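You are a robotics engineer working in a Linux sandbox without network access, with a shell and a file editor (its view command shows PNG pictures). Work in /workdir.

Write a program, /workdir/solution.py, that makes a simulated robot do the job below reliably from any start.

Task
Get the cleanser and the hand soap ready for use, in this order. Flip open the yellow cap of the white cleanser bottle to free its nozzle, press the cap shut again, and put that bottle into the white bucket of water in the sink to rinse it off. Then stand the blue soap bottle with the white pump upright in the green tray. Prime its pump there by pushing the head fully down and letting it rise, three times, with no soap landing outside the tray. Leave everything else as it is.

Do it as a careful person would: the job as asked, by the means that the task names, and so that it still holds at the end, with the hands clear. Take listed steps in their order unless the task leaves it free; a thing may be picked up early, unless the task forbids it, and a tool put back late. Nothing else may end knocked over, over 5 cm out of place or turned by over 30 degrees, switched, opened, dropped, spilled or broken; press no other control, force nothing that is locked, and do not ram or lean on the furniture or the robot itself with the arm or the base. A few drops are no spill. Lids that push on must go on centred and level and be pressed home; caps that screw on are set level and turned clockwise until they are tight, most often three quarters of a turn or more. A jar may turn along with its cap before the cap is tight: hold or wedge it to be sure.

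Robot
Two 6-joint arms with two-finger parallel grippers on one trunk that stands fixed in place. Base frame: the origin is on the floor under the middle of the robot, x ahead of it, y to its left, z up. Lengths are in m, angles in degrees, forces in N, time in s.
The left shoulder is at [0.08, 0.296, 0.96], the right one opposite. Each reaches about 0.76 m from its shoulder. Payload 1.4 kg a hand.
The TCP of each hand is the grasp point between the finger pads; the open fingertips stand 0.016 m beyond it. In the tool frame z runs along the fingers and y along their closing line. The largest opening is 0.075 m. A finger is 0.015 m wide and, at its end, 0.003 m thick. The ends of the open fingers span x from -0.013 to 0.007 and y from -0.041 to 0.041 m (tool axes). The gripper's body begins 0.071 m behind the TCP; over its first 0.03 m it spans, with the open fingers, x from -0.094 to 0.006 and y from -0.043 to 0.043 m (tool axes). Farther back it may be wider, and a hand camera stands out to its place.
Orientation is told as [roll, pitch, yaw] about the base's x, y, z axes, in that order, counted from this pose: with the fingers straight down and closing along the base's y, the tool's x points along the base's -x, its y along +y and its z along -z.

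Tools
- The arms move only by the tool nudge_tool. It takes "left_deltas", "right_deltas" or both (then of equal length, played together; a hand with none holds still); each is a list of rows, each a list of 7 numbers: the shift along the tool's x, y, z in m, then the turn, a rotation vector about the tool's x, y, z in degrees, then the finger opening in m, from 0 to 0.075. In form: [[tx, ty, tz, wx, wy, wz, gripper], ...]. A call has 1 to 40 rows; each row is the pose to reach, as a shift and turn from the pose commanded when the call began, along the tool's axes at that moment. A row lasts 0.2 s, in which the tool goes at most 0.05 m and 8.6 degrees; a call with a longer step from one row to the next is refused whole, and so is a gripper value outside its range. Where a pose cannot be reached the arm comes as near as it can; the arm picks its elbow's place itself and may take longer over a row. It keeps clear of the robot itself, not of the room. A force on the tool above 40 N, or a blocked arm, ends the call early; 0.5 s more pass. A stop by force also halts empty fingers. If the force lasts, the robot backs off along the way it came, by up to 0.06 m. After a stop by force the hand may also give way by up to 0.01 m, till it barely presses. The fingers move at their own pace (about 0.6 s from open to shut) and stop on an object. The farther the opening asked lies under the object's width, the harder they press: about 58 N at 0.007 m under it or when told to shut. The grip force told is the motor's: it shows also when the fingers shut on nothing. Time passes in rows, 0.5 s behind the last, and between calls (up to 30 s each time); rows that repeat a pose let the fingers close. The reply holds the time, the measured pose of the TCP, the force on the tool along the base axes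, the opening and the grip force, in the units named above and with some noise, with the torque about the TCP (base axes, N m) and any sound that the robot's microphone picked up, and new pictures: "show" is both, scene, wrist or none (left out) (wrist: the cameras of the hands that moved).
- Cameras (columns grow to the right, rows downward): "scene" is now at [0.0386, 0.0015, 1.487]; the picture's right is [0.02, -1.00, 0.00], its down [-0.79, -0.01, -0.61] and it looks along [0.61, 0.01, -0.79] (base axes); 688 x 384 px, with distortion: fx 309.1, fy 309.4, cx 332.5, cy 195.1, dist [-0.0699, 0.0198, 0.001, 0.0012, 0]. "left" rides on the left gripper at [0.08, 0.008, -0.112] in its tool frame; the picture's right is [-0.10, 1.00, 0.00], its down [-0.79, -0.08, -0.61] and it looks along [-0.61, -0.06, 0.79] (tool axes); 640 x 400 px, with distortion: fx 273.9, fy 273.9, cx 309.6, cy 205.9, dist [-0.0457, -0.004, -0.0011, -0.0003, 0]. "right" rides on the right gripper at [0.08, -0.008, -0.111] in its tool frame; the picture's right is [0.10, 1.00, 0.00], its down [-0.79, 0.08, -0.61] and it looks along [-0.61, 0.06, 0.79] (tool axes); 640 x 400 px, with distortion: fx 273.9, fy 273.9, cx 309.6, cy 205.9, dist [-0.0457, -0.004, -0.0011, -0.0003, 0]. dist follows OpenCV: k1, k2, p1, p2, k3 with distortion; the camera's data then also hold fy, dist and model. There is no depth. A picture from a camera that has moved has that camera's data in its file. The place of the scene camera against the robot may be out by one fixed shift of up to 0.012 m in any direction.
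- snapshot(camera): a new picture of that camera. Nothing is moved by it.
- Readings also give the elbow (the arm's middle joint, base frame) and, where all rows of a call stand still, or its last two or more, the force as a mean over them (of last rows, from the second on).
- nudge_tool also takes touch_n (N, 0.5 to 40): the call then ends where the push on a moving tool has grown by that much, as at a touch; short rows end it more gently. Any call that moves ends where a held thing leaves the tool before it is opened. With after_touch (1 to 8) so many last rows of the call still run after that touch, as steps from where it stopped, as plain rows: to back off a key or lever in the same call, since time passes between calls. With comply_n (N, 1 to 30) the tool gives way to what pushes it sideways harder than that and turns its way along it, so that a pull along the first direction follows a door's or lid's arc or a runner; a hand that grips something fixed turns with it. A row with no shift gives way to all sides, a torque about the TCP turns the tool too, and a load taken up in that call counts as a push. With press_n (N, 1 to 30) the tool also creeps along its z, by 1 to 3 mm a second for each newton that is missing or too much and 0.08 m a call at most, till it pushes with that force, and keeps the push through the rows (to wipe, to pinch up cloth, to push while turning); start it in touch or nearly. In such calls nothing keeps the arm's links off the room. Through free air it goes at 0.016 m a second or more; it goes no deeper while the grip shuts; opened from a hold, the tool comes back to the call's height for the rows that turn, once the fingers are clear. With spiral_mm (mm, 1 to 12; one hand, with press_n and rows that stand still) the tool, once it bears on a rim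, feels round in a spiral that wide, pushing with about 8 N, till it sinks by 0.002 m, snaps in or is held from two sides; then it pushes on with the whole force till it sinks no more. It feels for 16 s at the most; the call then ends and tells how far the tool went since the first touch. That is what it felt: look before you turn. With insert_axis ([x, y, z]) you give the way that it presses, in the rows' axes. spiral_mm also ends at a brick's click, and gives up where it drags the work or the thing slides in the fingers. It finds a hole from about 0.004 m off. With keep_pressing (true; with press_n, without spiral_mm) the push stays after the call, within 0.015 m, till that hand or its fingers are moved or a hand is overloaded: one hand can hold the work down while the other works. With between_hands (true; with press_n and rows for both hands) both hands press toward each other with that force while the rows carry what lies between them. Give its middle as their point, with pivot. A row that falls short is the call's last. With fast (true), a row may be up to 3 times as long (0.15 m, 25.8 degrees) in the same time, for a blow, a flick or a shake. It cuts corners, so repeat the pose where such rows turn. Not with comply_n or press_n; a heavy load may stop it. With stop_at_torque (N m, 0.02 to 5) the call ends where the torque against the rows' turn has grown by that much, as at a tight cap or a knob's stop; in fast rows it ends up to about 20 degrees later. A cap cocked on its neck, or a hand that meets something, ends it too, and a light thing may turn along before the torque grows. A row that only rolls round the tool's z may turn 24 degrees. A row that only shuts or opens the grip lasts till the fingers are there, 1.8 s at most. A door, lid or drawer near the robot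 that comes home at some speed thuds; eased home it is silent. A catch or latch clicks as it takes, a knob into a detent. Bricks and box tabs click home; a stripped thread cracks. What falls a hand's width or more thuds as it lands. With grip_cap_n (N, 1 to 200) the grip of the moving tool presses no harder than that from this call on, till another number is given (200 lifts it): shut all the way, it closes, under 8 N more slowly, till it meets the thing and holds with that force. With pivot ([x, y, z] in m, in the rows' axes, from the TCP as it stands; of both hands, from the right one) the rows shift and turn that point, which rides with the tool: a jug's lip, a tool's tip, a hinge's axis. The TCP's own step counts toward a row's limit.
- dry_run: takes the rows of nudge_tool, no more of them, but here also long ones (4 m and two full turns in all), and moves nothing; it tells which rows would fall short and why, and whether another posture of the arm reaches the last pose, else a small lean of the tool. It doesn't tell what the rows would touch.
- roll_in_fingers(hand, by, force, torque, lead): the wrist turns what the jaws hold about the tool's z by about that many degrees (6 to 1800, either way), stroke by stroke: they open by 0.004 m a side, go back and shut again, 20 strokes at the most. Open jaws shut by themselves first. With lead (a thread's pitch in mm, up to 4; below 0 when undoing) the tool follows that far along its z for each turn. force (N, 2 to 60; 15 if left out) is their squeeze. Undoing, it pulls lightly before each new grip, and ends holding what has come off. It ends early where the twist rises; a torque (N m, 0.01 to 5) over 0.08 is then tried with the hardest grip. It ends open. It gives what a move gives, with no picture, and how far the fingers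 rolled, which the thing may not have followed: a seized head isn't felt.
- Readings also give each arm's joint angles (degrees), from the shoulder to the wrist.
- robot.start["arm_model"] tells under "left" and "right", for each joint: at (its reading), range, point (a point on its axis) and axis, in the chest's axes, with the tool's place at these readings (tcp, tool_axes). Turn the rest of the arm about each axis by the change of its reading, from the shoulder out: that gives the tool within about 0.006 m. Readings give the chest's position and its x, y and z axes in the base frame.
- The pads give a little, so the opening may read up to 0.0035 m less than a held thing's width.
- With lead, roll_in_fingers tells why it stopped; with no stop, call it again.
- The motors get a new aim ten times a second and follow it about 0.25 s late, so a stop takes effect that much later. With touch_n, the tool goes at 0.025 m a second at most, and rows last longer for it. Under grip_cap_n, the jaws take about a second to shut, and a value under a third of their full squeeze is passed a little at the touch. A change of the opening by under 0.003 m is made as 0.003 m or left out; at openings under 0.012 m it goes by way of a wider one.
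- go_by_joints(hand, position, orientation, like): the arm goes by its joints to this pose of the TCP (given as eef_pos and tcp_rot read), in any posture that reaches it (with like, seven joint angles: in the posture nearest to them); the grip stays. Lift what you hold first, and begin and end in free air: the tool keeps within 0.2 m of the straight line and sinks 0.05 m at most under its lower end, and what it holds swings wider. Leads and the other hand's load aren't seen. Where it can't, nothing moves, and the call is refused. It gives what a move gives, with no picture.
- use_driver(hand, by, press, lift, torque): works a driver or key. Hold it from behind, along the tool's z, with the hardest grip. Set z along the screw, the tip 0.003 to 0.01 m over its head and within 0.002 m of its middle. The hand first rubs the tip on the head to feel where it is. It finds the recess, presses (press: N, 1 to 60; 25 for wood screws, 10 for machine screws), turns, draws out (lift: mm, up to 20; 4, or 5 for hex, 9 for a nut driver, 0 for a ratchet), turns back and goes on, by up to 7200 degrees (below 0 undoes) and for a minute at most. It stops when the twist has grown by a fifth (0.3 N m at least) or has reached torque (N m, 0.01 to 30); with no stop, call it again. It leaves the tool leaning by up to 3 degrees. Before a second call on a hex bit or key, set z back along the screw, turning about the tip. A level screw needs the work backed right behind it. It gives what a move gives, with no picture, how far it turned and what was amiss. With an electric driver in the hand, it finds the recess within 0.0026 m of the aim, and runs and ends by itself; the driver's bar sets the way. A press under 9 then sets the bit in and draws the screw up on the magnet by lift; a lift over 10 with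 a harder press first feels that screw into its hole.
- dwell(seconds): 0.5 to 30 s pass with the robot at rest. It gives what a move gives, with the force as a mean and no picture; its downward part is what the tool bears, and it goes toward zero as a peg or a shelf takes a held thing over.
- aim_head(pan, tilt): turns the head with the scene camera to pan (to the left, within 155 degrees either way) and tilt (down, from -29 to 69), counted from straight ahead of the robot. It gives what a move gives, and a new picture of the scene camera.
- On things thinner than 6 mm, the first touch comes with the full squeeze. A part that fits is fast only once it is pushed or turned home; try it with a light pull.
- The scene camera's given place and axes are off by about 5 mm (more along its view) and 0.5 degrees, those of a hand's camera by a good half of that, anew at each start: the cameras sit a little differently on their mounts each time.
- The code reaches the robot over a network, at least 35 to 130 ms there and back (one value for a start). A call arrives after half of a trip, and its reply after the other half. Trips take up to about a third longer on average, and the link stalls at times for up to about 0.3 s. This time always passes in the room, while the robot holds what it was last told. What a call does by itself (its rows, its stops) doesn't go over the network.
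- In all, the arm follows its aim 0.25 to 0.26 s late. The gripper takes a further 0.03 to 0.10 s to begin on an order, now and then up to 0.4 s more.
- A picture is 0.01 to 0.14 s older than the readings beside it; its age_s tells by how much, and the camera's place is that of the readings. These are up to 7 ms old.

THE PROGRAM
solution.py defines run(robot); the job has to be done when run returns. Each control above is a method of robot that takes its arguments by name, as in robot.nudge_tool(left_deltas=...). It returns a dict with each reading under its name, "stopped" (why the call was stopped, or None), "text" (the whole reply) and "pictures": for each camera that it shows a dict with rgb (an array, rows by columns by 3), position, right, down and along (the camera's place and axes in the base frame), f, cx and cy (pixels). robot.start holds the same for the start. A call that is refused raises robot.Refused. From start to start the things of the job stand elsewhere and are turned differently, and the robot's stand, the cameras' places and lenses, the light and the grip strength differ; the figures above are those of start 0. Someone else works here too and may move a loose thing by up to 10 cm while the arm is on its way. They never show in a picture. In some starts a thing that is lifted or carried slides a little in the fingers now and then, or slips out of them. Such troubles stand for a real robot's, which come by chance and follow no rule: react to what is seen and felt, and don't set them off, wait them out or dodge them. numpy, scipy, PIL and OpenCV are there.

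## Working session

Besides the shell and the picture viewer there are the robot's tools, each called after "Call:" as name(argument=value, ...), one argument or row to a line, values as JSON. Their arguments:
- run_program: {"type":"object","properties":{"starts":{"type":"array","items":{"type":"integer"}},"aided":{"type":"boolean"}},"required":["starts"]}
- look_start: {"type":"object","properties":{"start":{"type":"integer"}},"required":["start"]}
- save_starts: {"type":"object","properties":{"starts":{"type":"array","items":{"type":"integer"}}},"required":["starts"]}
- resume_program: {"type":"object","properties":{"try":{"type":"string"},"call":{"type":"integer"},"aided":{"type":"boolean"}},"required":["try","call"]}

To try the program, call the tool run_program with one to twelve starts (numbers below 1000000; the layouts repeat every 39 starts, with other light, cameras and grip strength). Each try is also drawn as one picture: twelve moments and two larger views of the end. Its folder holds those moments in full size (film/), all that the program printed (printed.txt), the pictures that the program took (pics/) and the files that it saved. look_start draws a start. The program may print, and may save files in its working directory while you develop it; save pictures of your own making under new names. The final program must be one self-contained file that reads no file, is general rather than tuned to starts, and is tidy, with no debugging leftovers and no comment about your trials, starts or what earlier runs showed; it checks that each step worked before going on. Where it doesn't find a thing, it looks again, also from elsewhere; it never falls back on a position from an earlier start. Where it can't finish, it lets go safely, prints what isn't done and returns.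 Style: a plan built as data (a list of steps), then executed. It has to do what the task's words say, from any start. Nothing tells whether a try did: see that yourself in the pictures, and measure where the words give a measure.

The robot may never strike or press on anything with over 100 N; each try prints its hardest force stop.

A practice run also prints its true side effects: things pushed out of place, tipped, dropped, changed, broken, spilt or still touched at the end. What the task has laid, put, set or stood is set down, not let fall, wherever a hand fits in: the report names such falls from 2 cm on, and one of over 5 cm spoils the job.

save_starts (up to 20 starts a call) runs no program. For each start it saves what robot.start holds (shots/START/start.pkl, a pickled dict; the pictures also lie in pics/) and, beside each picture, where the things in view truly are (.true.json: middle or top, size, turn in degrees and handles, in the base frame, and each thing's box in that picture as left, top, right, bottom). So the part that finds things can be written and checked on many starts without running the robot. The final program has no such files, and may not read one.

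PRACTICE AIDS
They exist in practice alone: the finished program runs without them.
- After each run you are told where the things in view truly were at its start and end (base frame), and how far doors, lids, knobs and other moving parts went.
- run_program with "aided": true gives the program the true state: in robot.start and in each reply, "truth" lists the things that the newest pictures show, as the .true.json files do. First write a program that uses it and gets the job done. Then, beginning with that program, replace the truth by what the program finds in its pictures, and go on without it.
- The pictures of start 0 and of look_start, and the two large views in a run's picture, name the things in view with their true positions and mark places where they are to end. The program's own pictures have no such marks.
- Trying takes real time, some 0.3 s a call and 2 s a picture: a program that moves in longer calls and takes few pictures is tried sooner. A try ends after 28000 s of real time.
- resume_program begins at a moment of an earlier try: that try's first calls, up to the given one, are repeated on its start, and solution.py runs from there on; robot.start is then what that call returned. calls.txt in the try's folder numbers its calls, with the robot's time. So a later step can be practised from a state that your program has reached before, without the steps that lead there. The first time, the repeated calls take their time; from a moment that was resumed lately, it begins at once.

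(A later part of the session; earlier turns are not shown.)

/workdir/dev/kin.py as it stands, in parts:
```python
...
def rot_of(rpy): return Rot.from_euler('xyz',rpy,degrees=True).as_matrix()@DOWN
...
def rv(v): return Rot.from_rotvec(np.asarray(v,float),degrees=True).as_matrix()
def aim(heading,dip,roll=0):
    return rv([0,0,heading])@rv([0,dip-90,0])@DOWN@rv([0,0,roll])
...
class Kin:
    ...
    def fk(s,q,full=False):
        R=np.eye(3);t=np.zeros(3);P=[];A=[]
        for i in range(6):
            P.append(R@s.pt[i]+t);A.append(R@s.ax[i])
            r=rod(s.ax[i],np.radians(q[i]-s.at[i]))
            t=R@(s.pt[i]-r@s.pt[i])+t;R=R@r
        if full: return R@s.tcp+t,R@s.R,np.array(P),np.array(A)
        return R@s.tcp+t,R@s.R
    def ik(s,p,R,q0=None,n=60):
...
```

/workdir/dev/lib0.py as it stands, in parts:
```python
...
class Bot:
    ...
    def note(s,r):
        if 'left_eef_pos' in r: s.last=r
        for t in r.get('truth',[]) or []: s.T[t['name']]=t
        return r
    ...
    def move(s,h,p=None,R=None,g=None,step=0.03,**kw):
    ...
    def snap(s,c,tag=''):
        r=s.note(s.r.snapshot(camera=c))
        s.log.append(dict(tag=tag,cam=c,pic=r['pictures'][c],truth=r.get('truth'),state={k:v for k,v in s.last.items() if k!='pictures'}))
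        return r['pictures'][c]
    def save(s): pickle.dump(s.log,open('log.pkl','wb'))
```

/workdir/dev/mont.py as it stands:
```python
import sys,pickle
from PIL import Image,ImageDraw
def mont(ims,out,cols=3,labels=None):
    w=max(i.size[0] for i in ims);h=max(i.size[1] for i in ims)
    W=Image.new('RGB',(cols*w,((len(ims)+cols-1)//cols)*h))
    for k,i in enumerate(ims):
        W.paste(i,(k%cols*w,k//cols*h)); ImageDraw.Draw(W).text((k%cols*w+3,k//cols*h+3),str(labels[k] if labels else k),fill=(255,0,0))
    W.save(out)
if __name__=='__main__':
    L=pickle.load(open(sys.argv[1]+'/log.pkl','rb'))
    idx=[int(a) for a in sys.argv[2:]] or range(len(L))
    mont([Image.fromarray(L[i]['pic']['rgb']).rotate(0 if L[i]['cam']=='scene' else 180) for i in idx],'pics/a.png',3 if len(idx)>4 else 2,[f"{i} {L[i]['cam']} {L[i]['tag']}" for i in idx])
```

View /workdir/pics/a.png

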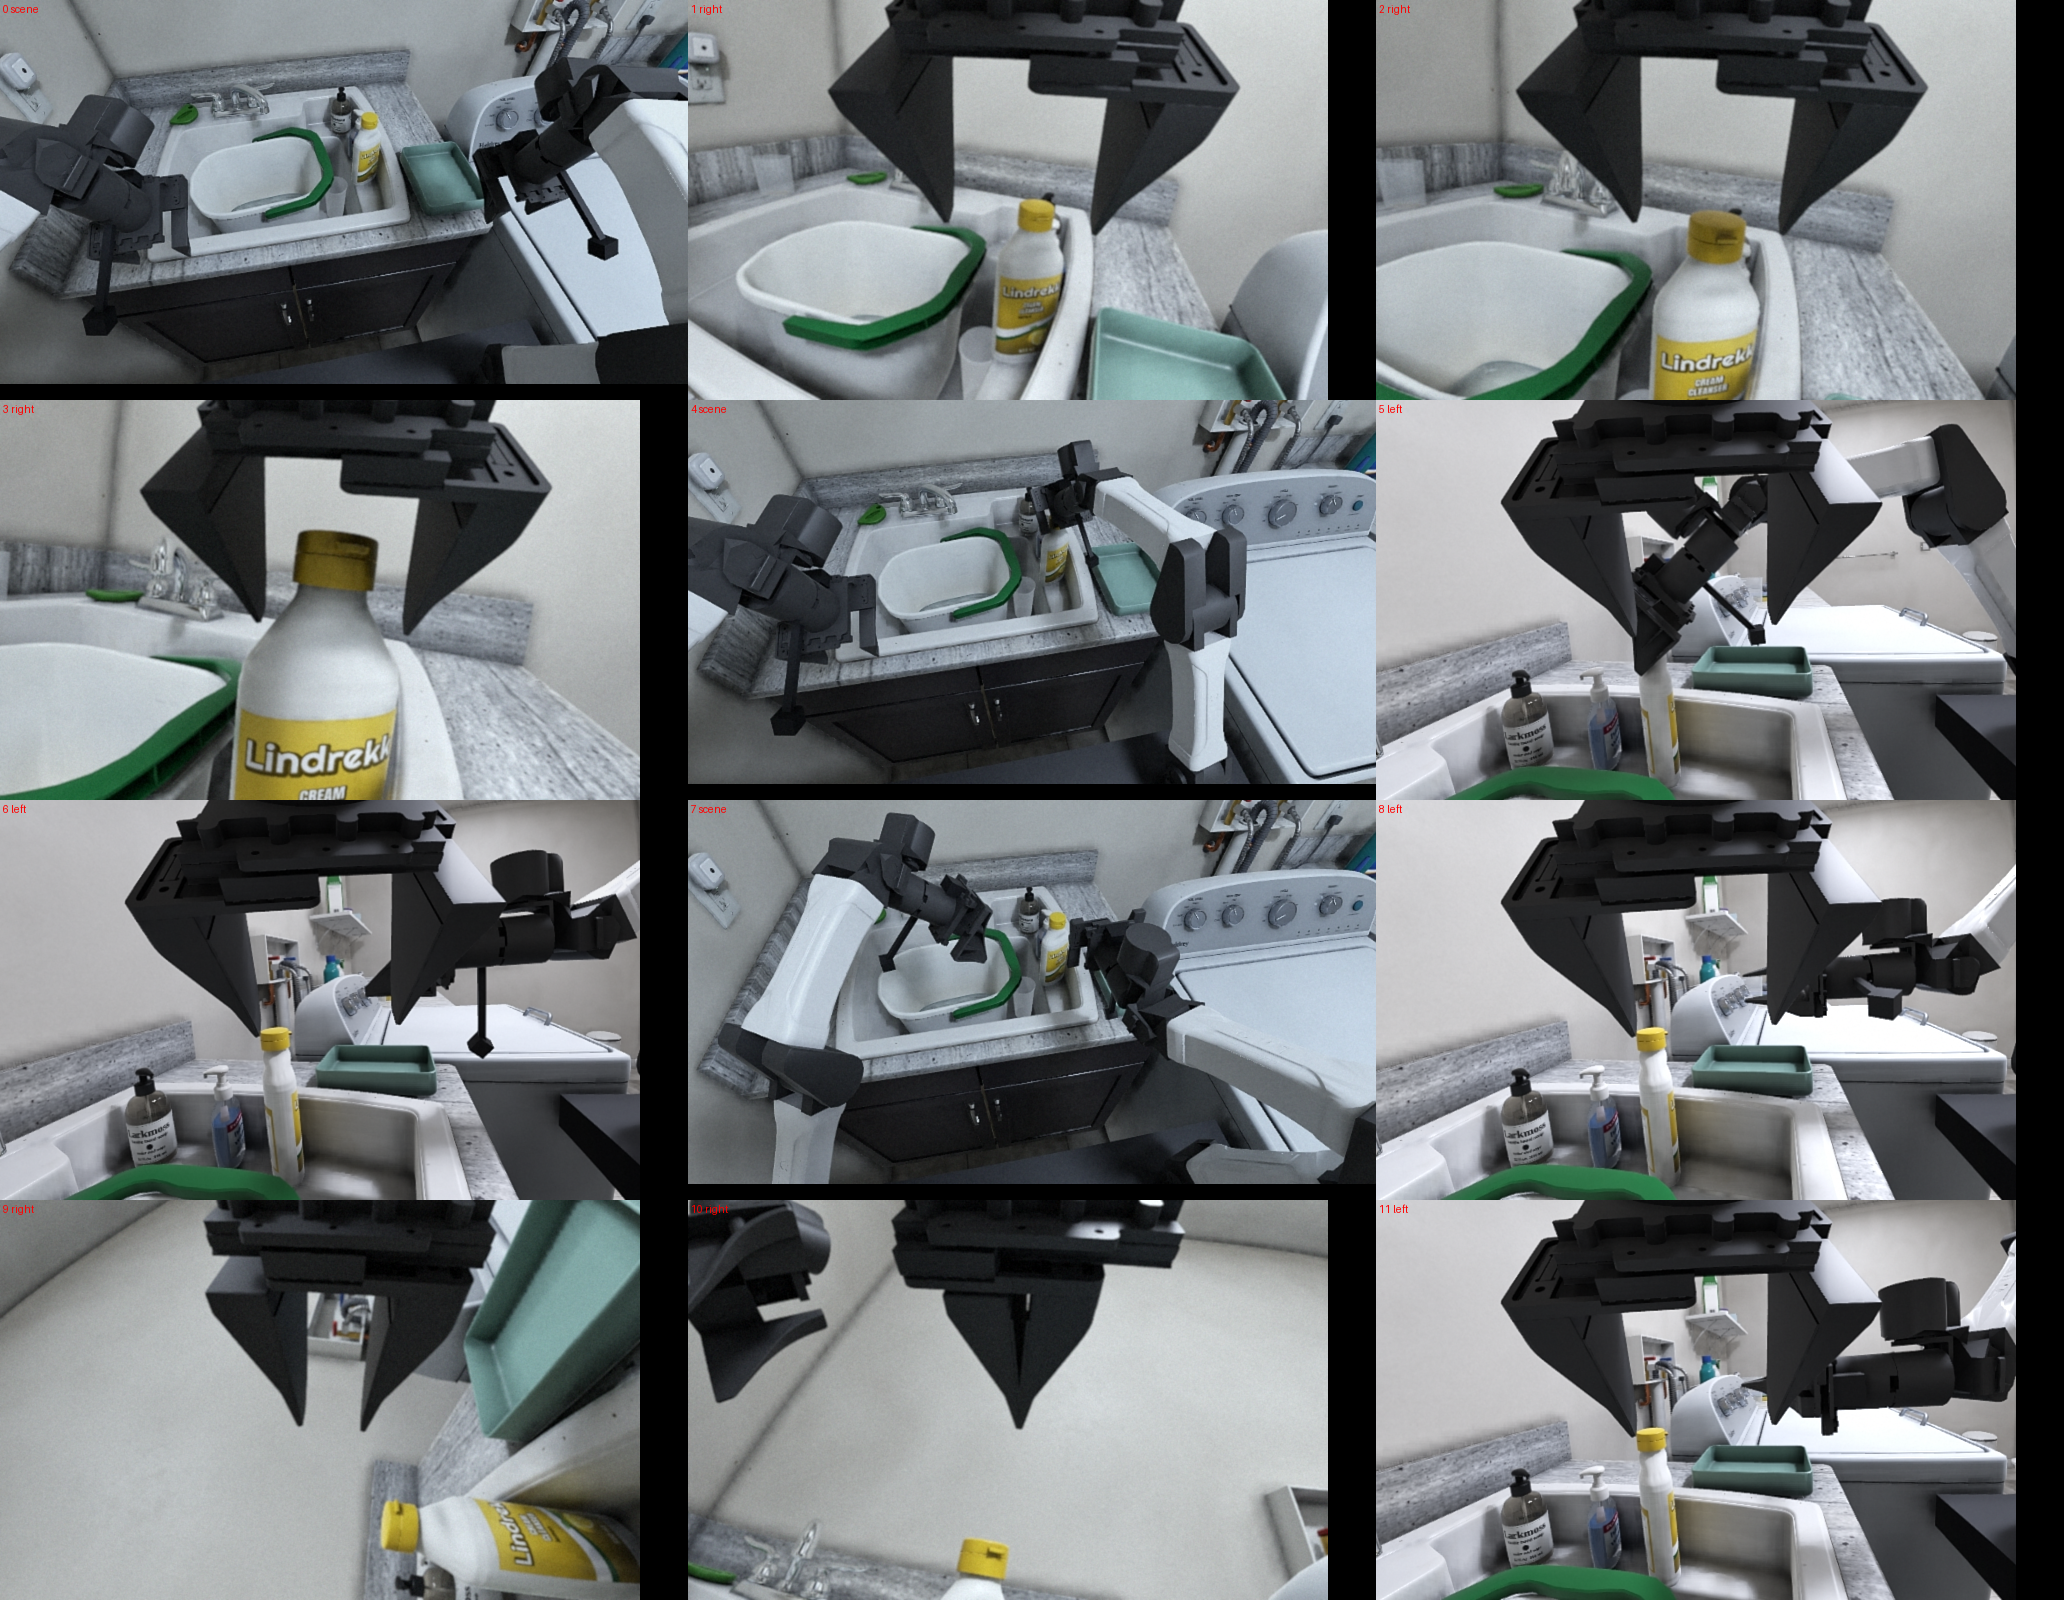

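```bash
cd /workdir; cat > /tmp/z.py <<'E'
import sys; sys.path.insert(0,'dev')
from mont import *
L=pickle.load(open('runs/004_start0/log.pkl','rb'))
def c(i,x,y,r): return Image.fromarray(L[i]['pic']['rgb']).rotate(180).crop((x-r,y-r,x+r,y+r)).resize((480,480),Image.BICUBIC)
mont([c(3,336,170,60),c(2,342,240,40),c(6,275,240,24),c(10,297,360,36),c(6,225,310,60),c(9,400,325,36)],'pics/a.png')
for t in L[2]['truth']+L[6]['truth']: print(t)
E
python3 /tmp/z.py
```

```text
{'name': 'cream cleanser flip lid', 'centre': [0.622, -0.207, 1.038], 'handles': [[0.603, -0.218, 1.035]], 'moves': 'turns', 'axis': [-0.52, 0.86, 0.0], 'pivot': [0.639, -0.197, 1.035], 'now': -0.0, 'shut_open': [0.0, 150.0]}
{'name': 'cream cleanser', 'centre': [0.622, -0.207, 0.931], 'size': [0.08, 0.046, 0.205], 'yaw': -59.0, 'tilt': 0, 'foot_top_z': [0.828, 1.033]}
{'name': 'bucket', 'centre': [0.653, 0.079, 0.751], 'size': [0.379, 0.256, 0.258], 'yaw': -84.0, 'tilt': 0, 'foot_top_z': [0.622, 0.88]}
{'name': 'hand soap bottle', 'centre': [0.724, -0.214, 0.894], 'size': [0.04, 0.066, 0.132], 'yaw': -161.0, 'tilt': 0, 'foot_top_z': [0.828, 0.96]}
{'name': 'peg tray', 'top': [0.5, -0.365, 0.918], 'size': [0.194, 0.144], 'yaw': 0.0}
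{'name': 'hand soap pump', 'centre': [0.727, -0.212, 0.976], 'handles': [[0.724, -0.214, 0.985]], 'moves': 'slides', 'axis': [0.0, 0.0, -1.0], 'now': -0.0, 'shut_open': [0.0, 0.009]}
{'name': 'peg tray', 'centre': [0.5, -0.365, 0.934], 'size': [0.2, 0.15, 0.04], 'yaw': 0.0, 'tilt': 0, 'foot_top_z': [0.914, 0.954]}
{'name': 'bucket handle', 'centre': [0.667, -0.056, 0.886], 'handles': [[0.671, -0.095, 0.891]], 'moves': 'turns', 'axis': [-0.99, -0.1, 0.0], 'pivot': [0.653, 0.077, 0.867], 'now': -0.0, 'shut_open': [0.0, 164.0]}
{'name': 'castile soap pump', 'centre': [0.846, -0.183, 0.98], 'handles': [[0.851, -0.184, 0.988]], 'moves': 'slides', 'axis': [0.0, 0.0, -1.0], 'now': -0.0, 'shut_open': [0.0, 0.009]}
{'name': 'castile soap bottle', 'centre': [0.851, -0.184, 0.897], 'size': [0.065, 0.065, 0.138], 'yaw': -90.0, 'tilt': 0, 'foot_top_z': [0.828, 0.966]}
{'name': 'soil level dial', 'centre': [0.581, -0.554, 1.024], 'handles': [[0.58, -0.554, 1.024]], 'moves': 'turns', 'axis': [0.91, 0.0, -0.42], 'pivot': [0.591, -0.554, 1.019], 'now': 76.0, 'shut_open': [0.0, 114.0]}
{'name': 'swivel spout', 'centre': [0.814, 0.088, 1.019], 'handles': [[0.791, 0.071, 1.039]], 'moves': 'turns', 'axis': [0.0, 0.0, 1.0], 'pivot': [0.876, 0.132, 0.96], 'now': 35.5, 'shut_open': [-35.0, 60.0]}
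{'name': 'tall plastic cup', 'centre': [0.665, -0.132, 0.695], 'size': [0.074, 0.072, 0.145], 'yaw': -90.0, 'tilt': 0, 'foot_top_z': [0.622, 0.767]}
{'name': 'cold tap handle', 'centre': [0.877, 0.075, 0.969], 'handles': [[0.881, 0.033, 0.999]], 'moves': 'turns', 'axis': [0.0, 0.0, -1.0], 'pivot': [0.876, 0.081, 0.96], 'now': 0.0, 'shut_open': [0.0, 80.0]}
{'name': 'cream cleanser flip lid', 'centre': [0.622, -0.207, 1.038], 'handles': [[0.603, -0.218, 1.035]], 'moves': 'turns', 'axis': [-0.52, 0.86, 0.0], 'pivot': [0.639, -0.197, 1.035], 'now': -0.0, 'shut_open': [0.0, 150.0]}
{'name': 'cream cleanser', 'centre': [0.622, -0.207, 0.931], 'size': [0.08, 0.046, 0.205], 'yaw': -59.0, 'tilt': 0, 'foot_top_z': [0.828, 1.033]}
{'name': 'bucket', 'centre': [0.653, 0.079, 0.751], 'size': [0.379, 0.256, 0.258], 'yaw': -84.0, 'tilt': 0, 'foot_top_z': [0.622, 0.88]}
{'name': 'hand soap bottle', 'centre': [0.724, -0.214, 0.894], 'size': [0.04, 0.066, 0.132], 'yaw': -161.0, 'tilt': 0, 'foot_top_z': [0.828, 0.96]}
{'name': 'peg tray', 'top': [0.5, -0.365, 0.918], 'size': [0.194, 0.144], 'yaw': 0.0}
{'name': 'hand soap pump', 'centre': [0.727, -0.212, 0.976], 'handles': [[0.724, -0.214, 0.985]], 'moves': 'slides', 'axis': [0.0, 0.0, -1.0], 'now': -0.0, 'shut_open': [0.0, 0.009]}
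{'name': 'peg tray', 'centre': [0.5, -0.365, 0.934], 'size': [0.2, 0.15, 0.04], 'yaw': 0.0, 'tilt': 0, 'foot_top_z': [0.914, 0.954]}
{'name': 'bucket handle', 'centre': [0.667, -0.056, 0.886], 'handles': [[0.671, -0.095, 0.891]], 'moves': 'turns', 'axis': [-0.99, -0.1, 0.0], 'pivot': [0.653, 0.077, 0.867], 'now': -0.0, 'shut_open': [0.0, 164.0]}
{'name': 'soil level dial', 'centre': [0.581, -0.554, 1.024], 'handles': [[0.58, -0.554, 1.024]], 'moves': 'turns', 'axis': [0.91, 0.0, -0.42], 'pivot': [0.591, -0.554, 1.019], 'now': 76.0, 'shut_open': [0.0, 114.0]}
{'name': 'swivel spout', 'centre': [0.814, 0.088, 1.019], 'handles': [[0.791, 0.071, 1.039]], 'moves': 'turns', 'axis': [0.0, 0.0, 1.0], 'pivot': [0.876, 0.132, 0.96], 'now': 35.5, 'shut_open': [-35.0, 60.0]}
{'name': 'castile soap pump', 'centre': [0.846, -0.183, 0.98], 'handles': [[0.851, -0.184, 0.988]], 'moves': 'slides', 'axis': [0.0, 0.0, -1.0], 'now': -0.0, 'shut_open': [0.0, 0.009]}
{'name': 'cold tap handle', 'centre': [0.877, 0.075, 0.969], 'handles': [[0.881, 0.033, 0.999]], 'moves': 'turns', 'axis': [0.0, 0.0, -1.0], 'pivot': [0.876, 0.081, 0.96], 'now': 0.0, 'shut_open': [0.0, 80.0]}
{'name': 'castile soap bottle', 'centre': [0.851, -0.184, 0.897], 'size': [0.065, 0.065, 0.138], 'yaw': -90.0, 'tilt': 0, 'foot_top_z': [0.828, 0.966]}
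```

View /workdir/pics/a.png

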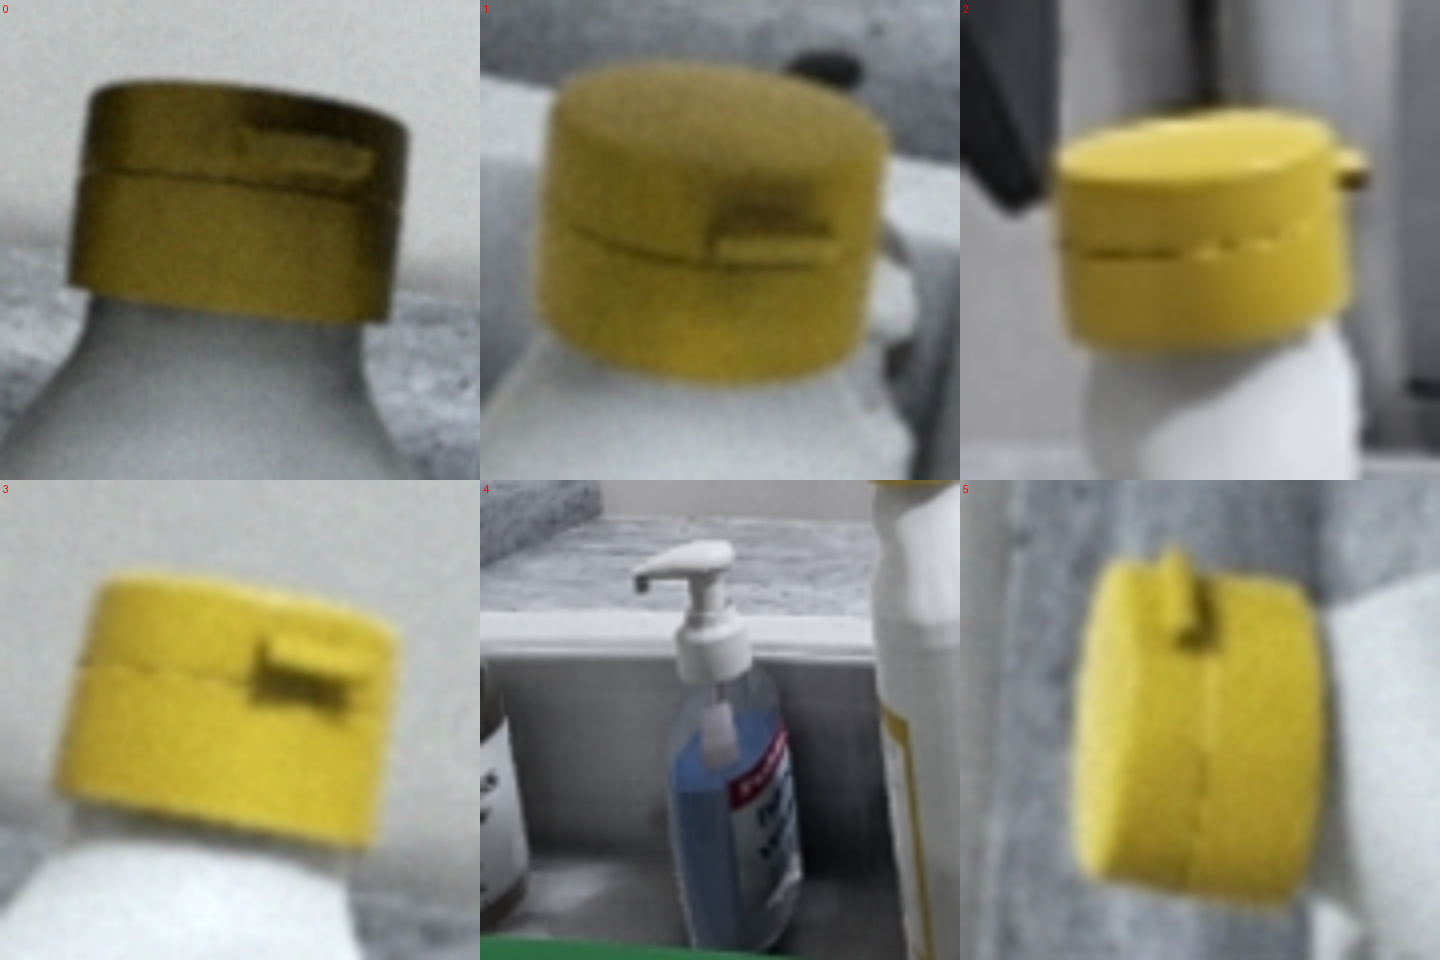

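View /workdir/runs/004_start0/film.png

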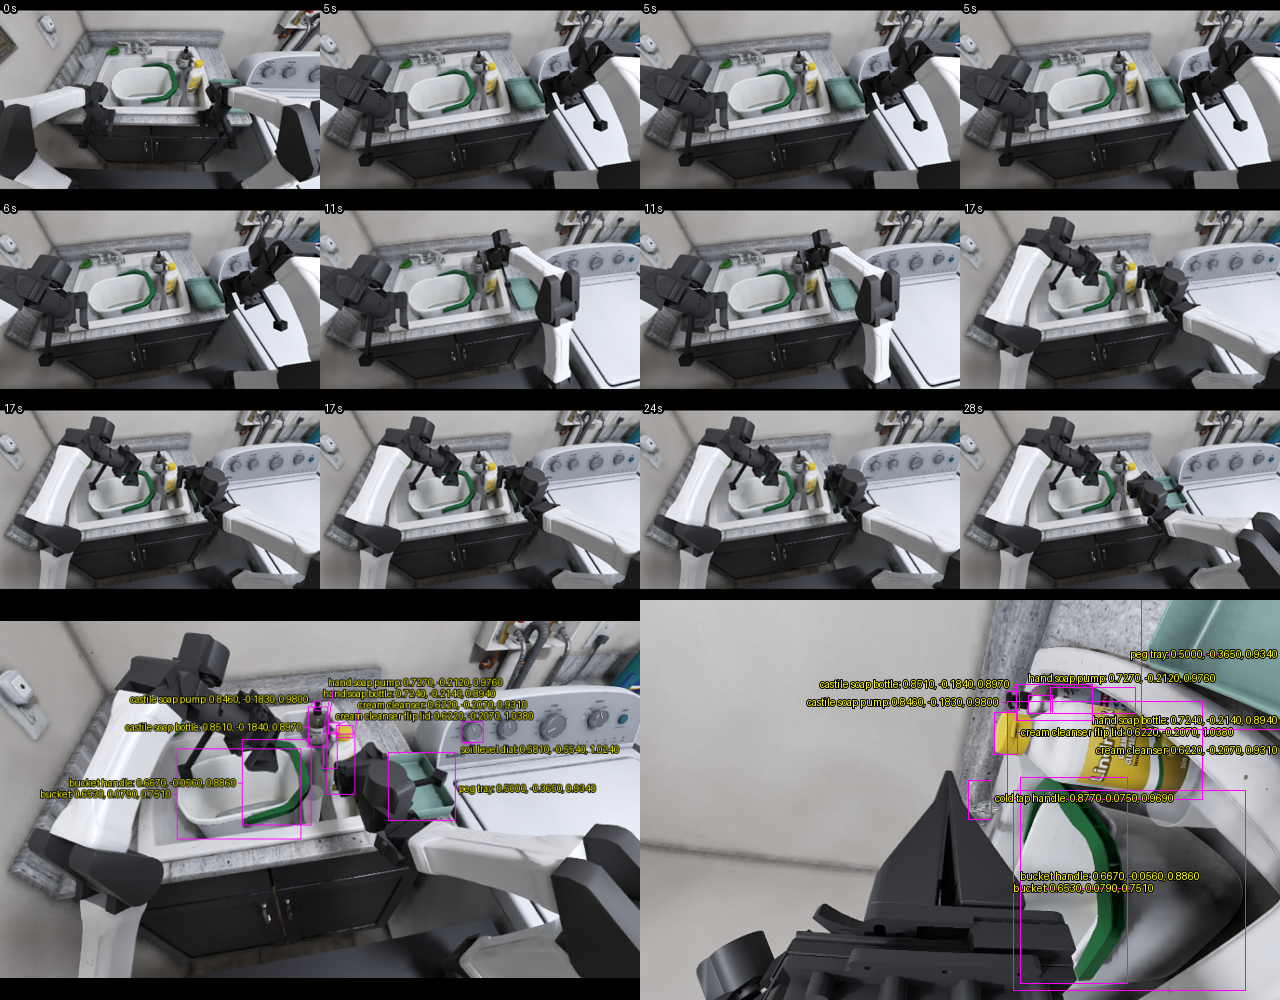

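```bash
cd /workdir; cat > dev/cam.py <<'E'
import numpy as np, cv2
class Cam:
    def __init__(s,p):
        s.rgb=p.get('rgb'); s.pos=np.array(p['position'],float); s.R=np.array([p['right'],p['down'],p['along']],float).T
        s.K=np.array([[p['f'],0,p['cx']],[0,p.get('fy',p['f']),p['cy']],[0,0,1]],float); s.d=np.array(p.get('dist',np.zeros(5)),float)
    def proj(s,P):
        Q=(np.atleast_2d(P)-s.pos)@s.R
        return cv2.projectPoints(Q.reshape(-1,1,3),np.zeros(3),np.zeros(3),s.K,s.d)[0].reshape(-1,2)
    def ray(s,uv):
        n=cv2.undistortPoints(np.array(uv,float).reshape(-1,1,2),s.K,s.d).reshape(-1,2)
        return np.c_[n,np.ones(len(n))]@s.R.T
    def atz(s,uv,z):
        r=s.ray(uv); return s.pos+r*((z-s.pos[2])/r[:,2])[:,None]
    def plane(s,o,eu,ev,n,m):
        U,V=np.meshgrid(np.arange(n),np.arange(m)); P=np.array(o)+U.reshape(-1,1)*np.array(eu)+V.reshape(-1,1)*np.array(ev)
        uv=s.proj(P).reshape(m,n,2).astype(np.float32)
        return cv2.remap(s.rgb,uv[...,0],uv[...,1],cv2.INTER_CUBIC)
E
cat > solution.py <<'E'
import sys,os; sys.path.insert(0,'/workdir/dev')
from lib0 import *
def run(robot):
    b=Bot(robot)
    b.move('right',[0.28,-0.3,1.1],aim(0,60))
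    b.move('left',[0.28,0.35,1.08],aim(0,70))
    r=robot.aim_head(pan=-10,tilt=35); b.note(r)
    b.move('right',[0.33,0.03,1.24],aim(80,0,0))
    for roll in (35,-35,-55,55):
        b.move('right',[0.33,0.03,1.24],aim(80,0,roll)); b.snap('scene',str(roll))
    b.move('right',[0.33,0.03,1.24],aim(80,0,0))
    b.move('right',[0.36,-0.4,1.15],aim(0,30,0))
    r=robot.aim_head(pan=0,tilt=50); b.note(r); b.snap('scene')
    b.move('right',[0.42,-0.62,1.1],aim(-40,0,0),g=0.0)
    r=robot.aim_head(pan=-50,tilt=45); b.note(r)
    for z in (1.06,1.04,1.02,1.00,0.98):
        r=b.move('right',[0.42,-0.62,z],aim(-40,0,0),touch_n=12)
        if r['stopped']: print(r['text']); break
    b.snap('right')
    b.move('right',[0.42,-0.62,1.1],aim(-40,0,0))
    b.save()
E
```

```text
(no output)
```

Call:
run_program(
  starts=[13],
  aided=true,
)

```text
start 13: the program ran to its end; ended at 40 s after 24 calls; force stops 0; side effects: none; picture: runs/005_start13/film.png
truly, at the start (base frame, m): cream cleanser flip lid middle [0.637, -0.205, 1.038], turned to -0.0 degrees (shut 0.0, open 150.0); cream cleanser middle [0.637, -0.205, 0.931], turned -158.0 degrees; bucket middle [0.632, 0.079, 0.751], turned -1.0 degrees; hand soap bottle middle [0.776, -0.218, 0.894], turned -86.0 degrees; hand soap pump middle [0.774, -0.215, 0.976], slid to -0.0 (shut 0.0, open 0.009); peg tray middle [0.556, -0.36, 0.934], turned 176.0 degrees; tall plastic cup middle [0.665, -0.132, 0.695], turned -90.0 degrees; soil level dial middle [0.581, -0.554, 1.024], turned to 76.0 degrees (shut 0.0, open 114.0)
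truly, at the end (base frame, m): cream cleanser flip lid middle [0.637, -0.205, 1.038], turned to -0.0 degrees (shut 0.0, open 150.0); cream cleanser middle [0.637, -0.205, 0.931], turned -158.0 degrees; bucket middle [0.632, 0.079, 0.751], turned -1.0 degrees; hand soap bottle middle [0.776, -0.218, 0.894], turned -86.0 degrees; peg tray top [0.556, -0.36, 0.918], turned 176.0 degrees; hand soap pump middle [0.774, -0.215, 0.976], slid to -0.0 (shut 0.0, open 0.009); wash temperature dial middle [0.581, -0.662, 1.024], turned to 76.0 degrees (shut 0.0, open 114.0); soil level dial middle [0.581, -0.554, 1.024], turned to 76.0 degrees (shut 0.0, open 114.0); washer cycle dial middle [0.577, -0.815, 1.015], turned to 0.0 degrees (shut 0.0, open 225.0); washer lid middle [0.267, -0.811, 0.911], turned to -0.0 degrees (shut 0.0, open 103.0); peg tray middle [0.556, -0.36, 0.934], turned 176.0 degrees; rinse dial middle [0.581, -0.968, 1.024], turned to -0.0 degrees (shut 0.0, open 76.0)
truly, parts that move: cream cleanser flip lid turns from 0 (shut) to 150 (open) degrees: -0 at the start, -0 to -0 on the way, -0 at the end; hand soap pump slides from 0 (shut) to 9 (open) mm: -0 at the start, -0 to -0 on the way, -0 at the end; soil level dial turns from 0 (shut) to 114 (open) degrees: 76 at the start, 76 to 76 on the way, 76 at the end; outlet test button slides from 0 (shut) to 2 (open) mm: -0 at the start, -0 to -0 on the way, -0 at the end; outlet reset button slides from 0 (shut) to 2 (open) mm: -0 at the start, -0 to -0 on the way, -0 at the end; wash temperature dial turns from 0 (shut) to 114 (open) degrees: 76 at the start, 76 to 76 on the way, 76 at the end; washer lid turns from 0 (shut) to 103 (open) degrees: -0 at the start, -0 to -0 on the way, -0 at the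 end; washer cycle dial turns from 0 (shut) to 225 (open) degrees: 0 at the start, 0 to 0 on the way, 0 at the end
5 None
move left [0.28 0.35 1.08] err [ 0.8  0.4 -1.8] [-0.1  0.5  0.1] F [-0.6, -2.4, -3.9] w 0.075 None
move right [0.33 0.03 1.24] err [-2.1 -0.6 -3.2] [-0.6  0.8 -0.4] F [-2.0, -4.2, -3.9] w 0.075 None
move right [0.33 0.03 1.24] err [-2.9  1.3  3.1] [-0.  -0.7  0.3] F [-1.9, -0.1, -0.4] w 0.075 None
move right [0.33 0.03 1.24] err [ 4.1  0.6 -0.2] [0.3 0.3 0.3] F [-0.8, -2.6, -3.7] w 0.075 None
move right [0.33 0.03 1.24] err [-0.2  0.3  0.5] [0.  0.1 0.2] F [3.0, 1.1, 2.0] w 0.075 None
move right [0.33 0.03 1.24] err [-3.2  0.   5.7] [ 0.2 -1.4 -0.5] F [-2.5, -2.0, -2.8] w 0.075 None
move right [0.33 0.03 1.24] err [ 3.4 -0.6 -4.9] [0.2 1.2 0.1] F [3.7, 2.1, 2.0] w 0.075 None
move right [ 0.36 -0.4   1.15] err [-1.4  2.1  1.5] [ 0.2 -0.5  0.1] F [-0.6, 1.9, -3.5] w 0.075 None
move right [ 0.42 -0.62  1.1 ] err [-0.5  1.4  7.5] [-1.1  0.1  0.5] F [-0.8, 1.0, 2.4] w 0.0 None
move right [ 0.42 -0.62  1.06] err [-0.6 -2.6 -0.1] [ 0.  -0.  -0.5] F [-0.5, -0.3, 2.4] w 0.0 None
move right [ 0.42 -0.62  1.04] err [ 0.3 -1.1 -0.7] [ 0.1 -0.2 -0.1] F [0.4, -0.2, 2.1] w 0.0 None
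move right [ 0.42 -0.62  1.02] err [0.1 0.2 2.5] [-0.1 -0.4 -0.2] F [-0.7, 1.5, 4.8] w 0.0 None
move right [ 0.42 -0.62  1.  ] err [ 1.4 -1.7 29.2] [-2.3 -2.9  0. ] F [1.0, -0.4, 1.5] w 0.0 stopped in row 1 (right hand): the force on the tool changed by as much as was asked; the commanded pose now lies on the row's line, as far along as the tool got
time_s: 38.7
left_eef_pos: [0.2811, 0.351, 1.0794]
left_tcp_rot: [0.0, -19.7, 0.2]
left_wrist_force: [-0.5, 0.6, -0.3]
left_torque: [-0.04, -0.01, 0.0]
left_grip_width: 0.075
left_grasp_force: 0.0
left_joint angles: [-13.9, -13.5, 0.0, 92.8, 81.4, 85.4, -12.9]
left_elbow: [0.0202, 0.2899, 1.2169]
right_eef_pos: [0.4214, -0.6217, 1.0292]
right_tcp_rot: [179.1, -86.3, 140.9]
right_wrist_force: [1.0, -0.4, 1.5]
right_torque: [0.26, 0.31, -0.13]
right_grip_width: 0.0
right_grasp_force: 40.1
right_joint angles: [-42.6, 6.6, 0.0, 137.9, -58.2, 87.4, 0.2]
right_elbow: [0.0972, -0.334, 1.2222]
right joints allow a turn about the tool's z of: [110.0, -110.0]
chest position: [0.0, -0.0, 0.9601]
chest axes: [[1.0, 0.0, 0.0], [0.0, 1.0, -0.0001], [0.0, 0.0001, 1.0]]
head pan, tilt: [-50.0, 45.0]
stopped in row 1 (right hand): the force on the tool changed by as much as was asked; the commanded pose now lies on the row's line, as far along as the tool got
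move right [ 0.42 -0.62  1.1 ] err [ 0.6  1.6 -8.5] [ 0.8  0.8 -0. ] F [0.8, -2.1, -4.0] w 0.0 None
```

```bash
cd /workdir; cat > /tmp/z.py <<'E'
import sys; sys.path.insert(0,'dev')
from mont import *; from cam import *; from kin import *
L=pickle.load(open('runs/005_start13/log.pkl','rb'))
def grid(im,o0,o1,s0,s1,step,lab=1):
    im=im.copy();h,w=im.shape[:2]
    for u in range(0,w,step):
        im[:,u]=im[:,u]*0.6+np.array([100,0,0]); cv2.putText(im,'%.0f'%((o0+u*s0)*100),(u+1,h-3),0,0.35,(255,255,0))
    for v in range(0,h,step):
        im[v]=im[v]*0.6+np.array([100,0,0]); cv2.putText(im,'%.0f'%((o1+v*s1)*100),(1,v-1),0,0.35,(255,255,0))
    return Image.fromarray(im)
ims=[]
for l in L[:4]:
    c=Cam(l['pic']); c.rgb=(255*(c.rgb/255.)**0.55).astype(np.uint8); p=np.array(l['state']['right_eef_pos']);R=rot_of(l['state']['right_tcp_rot'])
    v=R.T@(c.pos-p); print(v/np.linalg.norm(v))
    s=0.0005
    if abs(v[1])>0.93*np.linalg.norm(v):
        ims.append(grid(c.plane(p+R@[-0.14,0,0.04],-s*R[:,2],s*R[:,0],640,560),0.04,-0.14,-s,s,40))
    if abs(v[0])>0.93*np.linalg.norm(v):
        ims.append(grid(c.plane(p+R@[-0.02,-0.14,0.04],-s*R[:,2],s*R[:,1],640,560),0.04,-0.14,-s,s,40))
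c=Cam(L[4]['pic'])
for z in (0.88,0.928): ims.append(grid(c.plane([0.95,0.3,z],[0,-0.001,0],[-0.001,0,0],640,600),0.3,0.95,-.001,-.001,50))
mont(ims,'pics/a.png',2)
E
python3 /tmp/z.py
```

```text
[-0.19886738  0.9498517  -0.24131622]
[-0.95805725  0.16152534 -0.23671896]
[-0.9530245  -0.18492753 -0.2398877 ]
[ 0.12905962  0.96137822 -0.24309571]
```

View /workdir/pics/a.png

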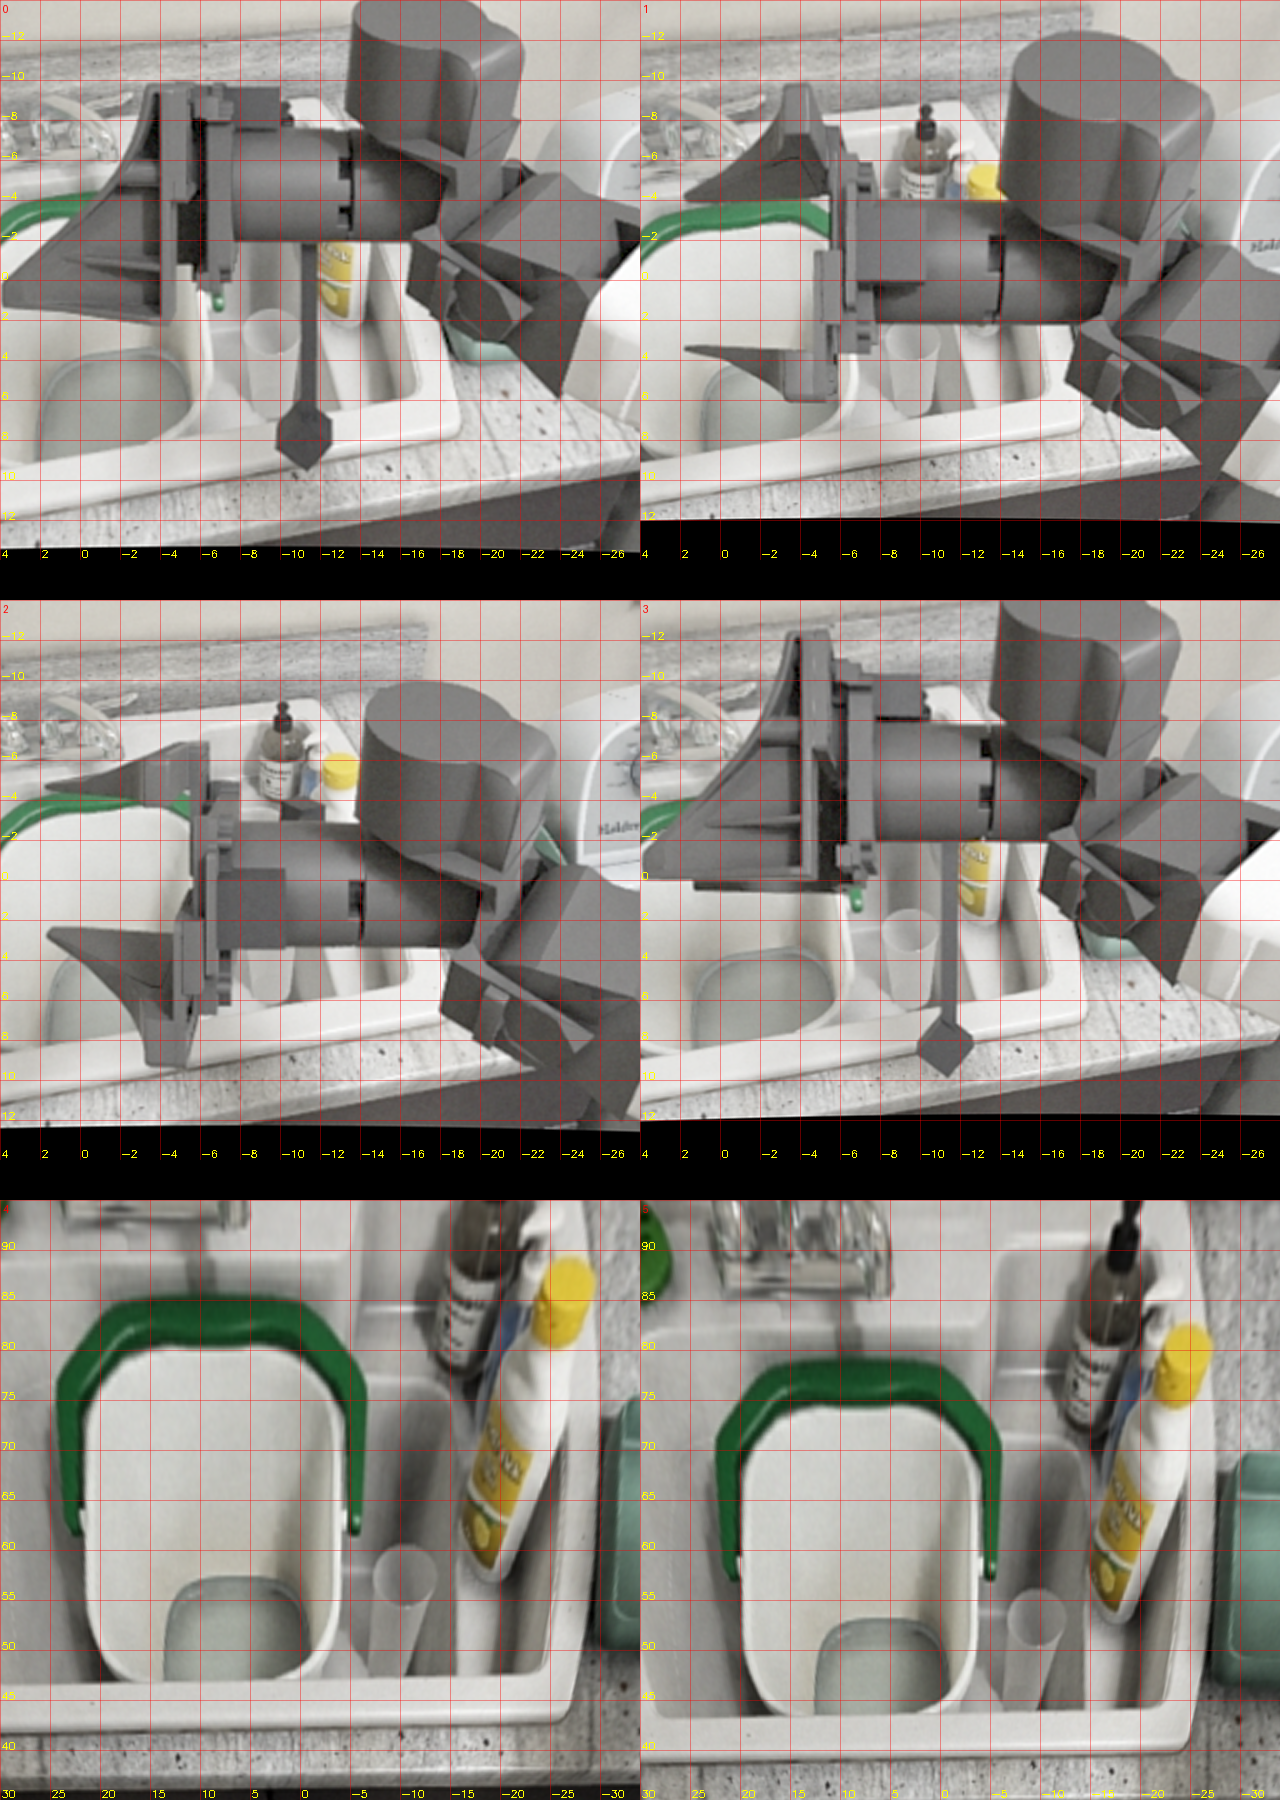

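```bash
cd /workdir; cat > dev/r2.py <<'E'
import pickle,sys; sys.path.insert(0,'dev')
from kin import *
np.set_printoptions(precision=3,suppress=True,linewidth=200)
d=pickle.load(open('shots/0/start.pkl','rb'))
K={h:Kin(d['arm_model'][h],np.array(d['chest position'])) for h in['left','right']}
def hand(w):
    S=[]
    for s in(-1,1):
        y=s*(w/2)
        S+=[(-.003,y,.01,.006),(-.008,y+s*.005,-.01,.012),(-.01,y+s*.015,-.045,.018),(-.04,y+s*.015,-.045,.018),(-.075,y+s*.015,-.05,.018),(-.01,s*.03,-.068,.016),(-.08,s*.03,-.068,.016)]
    S+=[(-.045,0,z,.03) for z in(-.09,-.12,-.15,-.18)]+[(x,0,-.112,.008) for x in(0,.02,.04,.06)]+[(.082,0,-.112,.02)]
    return np.array(S)
def rbox(p,hx,hy,r):
    q=np.abs(p)-[hx-r,hy-r]; return np.linalg.norm(np.maximum(q,0),axis=1)+np.minimum(q.max(1),0)-r
def bucket(P,c,yaw):
    q=(P-[c[0],c[1],0])@rv([0,0,yaw]); t=np.clip((q[:,2]-.625)/.255,0,1)
    d=rbox(q[:,:2],.175,.12,.08)+(1-t)*.033
    wall=np.hypot(np.maximum(np.abs(d-.01)-.01,0),np.maximum(q[:,2]-.89,0))
    return wall,d
def sink(P,o):
    d=-rbox(P[:,:2]-o-[.635,.06],.195,.3,.03)
    return np.hypot(np.maximum(d,0),np.maximum(P[:,2]-.925,0))
H=hand(0.06)
rng=np.random.default_rng(0)
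def score(h,x,c,yaw,o,q0=None):
    fx,fy,hd,dip,tx,ty=x
    T=rv([tx,ty,0]); foot=np.array([c[0]+fx,c[1]+fy,.627]); p=foot+T@[0,0,.203]; R=T@aim(hd,dip)
    q,e=K[h].ik(p,R,q0,n=25)
    _,_,P,_=K[h].fk(q,True)
    S=np.vstack([p+H[:,:3]@R.T,P[3],(P[3]*3+P[2])/4,(P[3]+P[2])/2]);r=np.r_[H[:,3],.04,.035,.035]
    cl=min((bucket(S,c,yaw)[0]-r).min(),(sink(S,o)-r).min())
    fc=-bucket(foot[None],c,yaw)[1][0]-.04
    m=min((q-K[h].rng[:,0]).min(),(K[h].rng[:,1]-q).min(),q[2]-25)
    return min(cl,fc)-5*e-0.003*max(0,5-m),cl,fc,q
from scipy.optimize import differential_evolution as de
if __name__=='__main__':
  for c,yaw,o in [((.653,.079),-84,(0,0)),((.753,.079),-84,(.1,0)),((.703,.029),-84,(.05,-.05)),((.632,.079),-1,(0,0))]:
    for h in('left','right'):
        for tl in(0.01,):
            r=de(lambda x:-score(h,x,c,yaw,np.array(o),[20,70,50,20,90,0])[0],[(-.12,.12),(-.12,.12),(-100,100),(0,90),(-tl,tl),(-tl,tl)],maxiter=25,popsize=8,seed=1,polish=False)
            print(c,yaw,h,r.x,*[np.round(a,3) for a in score(h,r.x,c,yaw,np.array(o))],flush=True)
E
time python3 dev/r2.py
```

```text
(0.653, 0.079) -84 left [  0.006  -0.053 -71.6    27.59   -0.      0.009] 0.047 0.048 0.047 [ 15.346  75.     35.974  22.261  42.53  -34.713]
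(0.653, 0.079) -84 right [-0.035 -0.1   18.043 48.296  0.009 -0.008] 0.002 0.002 0.002 [27.799 60.953 54.051 23.694 96.471  7.32 ]
(0.753, 0.079) -84 left [ -0.055   0.087 -20.307  47.34   -0.007  -0.006] 0.001 0.001 0.001 [10.699 71.377 34.078 32.279 83.5   -7.089]
(0.753, 0.079) -84 right [-0.036 -0.096 14.158 28.214  0.001 -0.005] -0.004 -0.003 0.001 [25.271 76.649 35.797  6.218 99.781  5.306]
(0.703, 0.029) -84 left [ -0.009  -0.018 -61.964  22.804  -0.004  -0.005] 0.024 0.024 0.036 [ 16.521  80.472  30.282  10.163  48.941 -21.476]
(0.703, 0.029) -84 right [-0.039 -0.086  4.931 37.383  0.008 -0.005] -0.0 -0.0 -0.0 [ 25.107  61.618  58.935   8.587 105.904  12.581]
(0.632, 0.079) -1 left [ 0.035 -0.001  7.727 38.62   0.003 -0.005] 0.047 0.047 0.047 [ 24.953  64.225  52.287  16.978 114.953  21.817]
(0.632, 0.079) -1 right [ 0.028 -0.009 17.262 29.589  0.006 -0.001] 0.037 0.037 0.039 [ 34.636  74.503  38.92    7.327 105.05    8.787]
real	0m24.416s
user	0m24.561s
sys	0m0.028s
```

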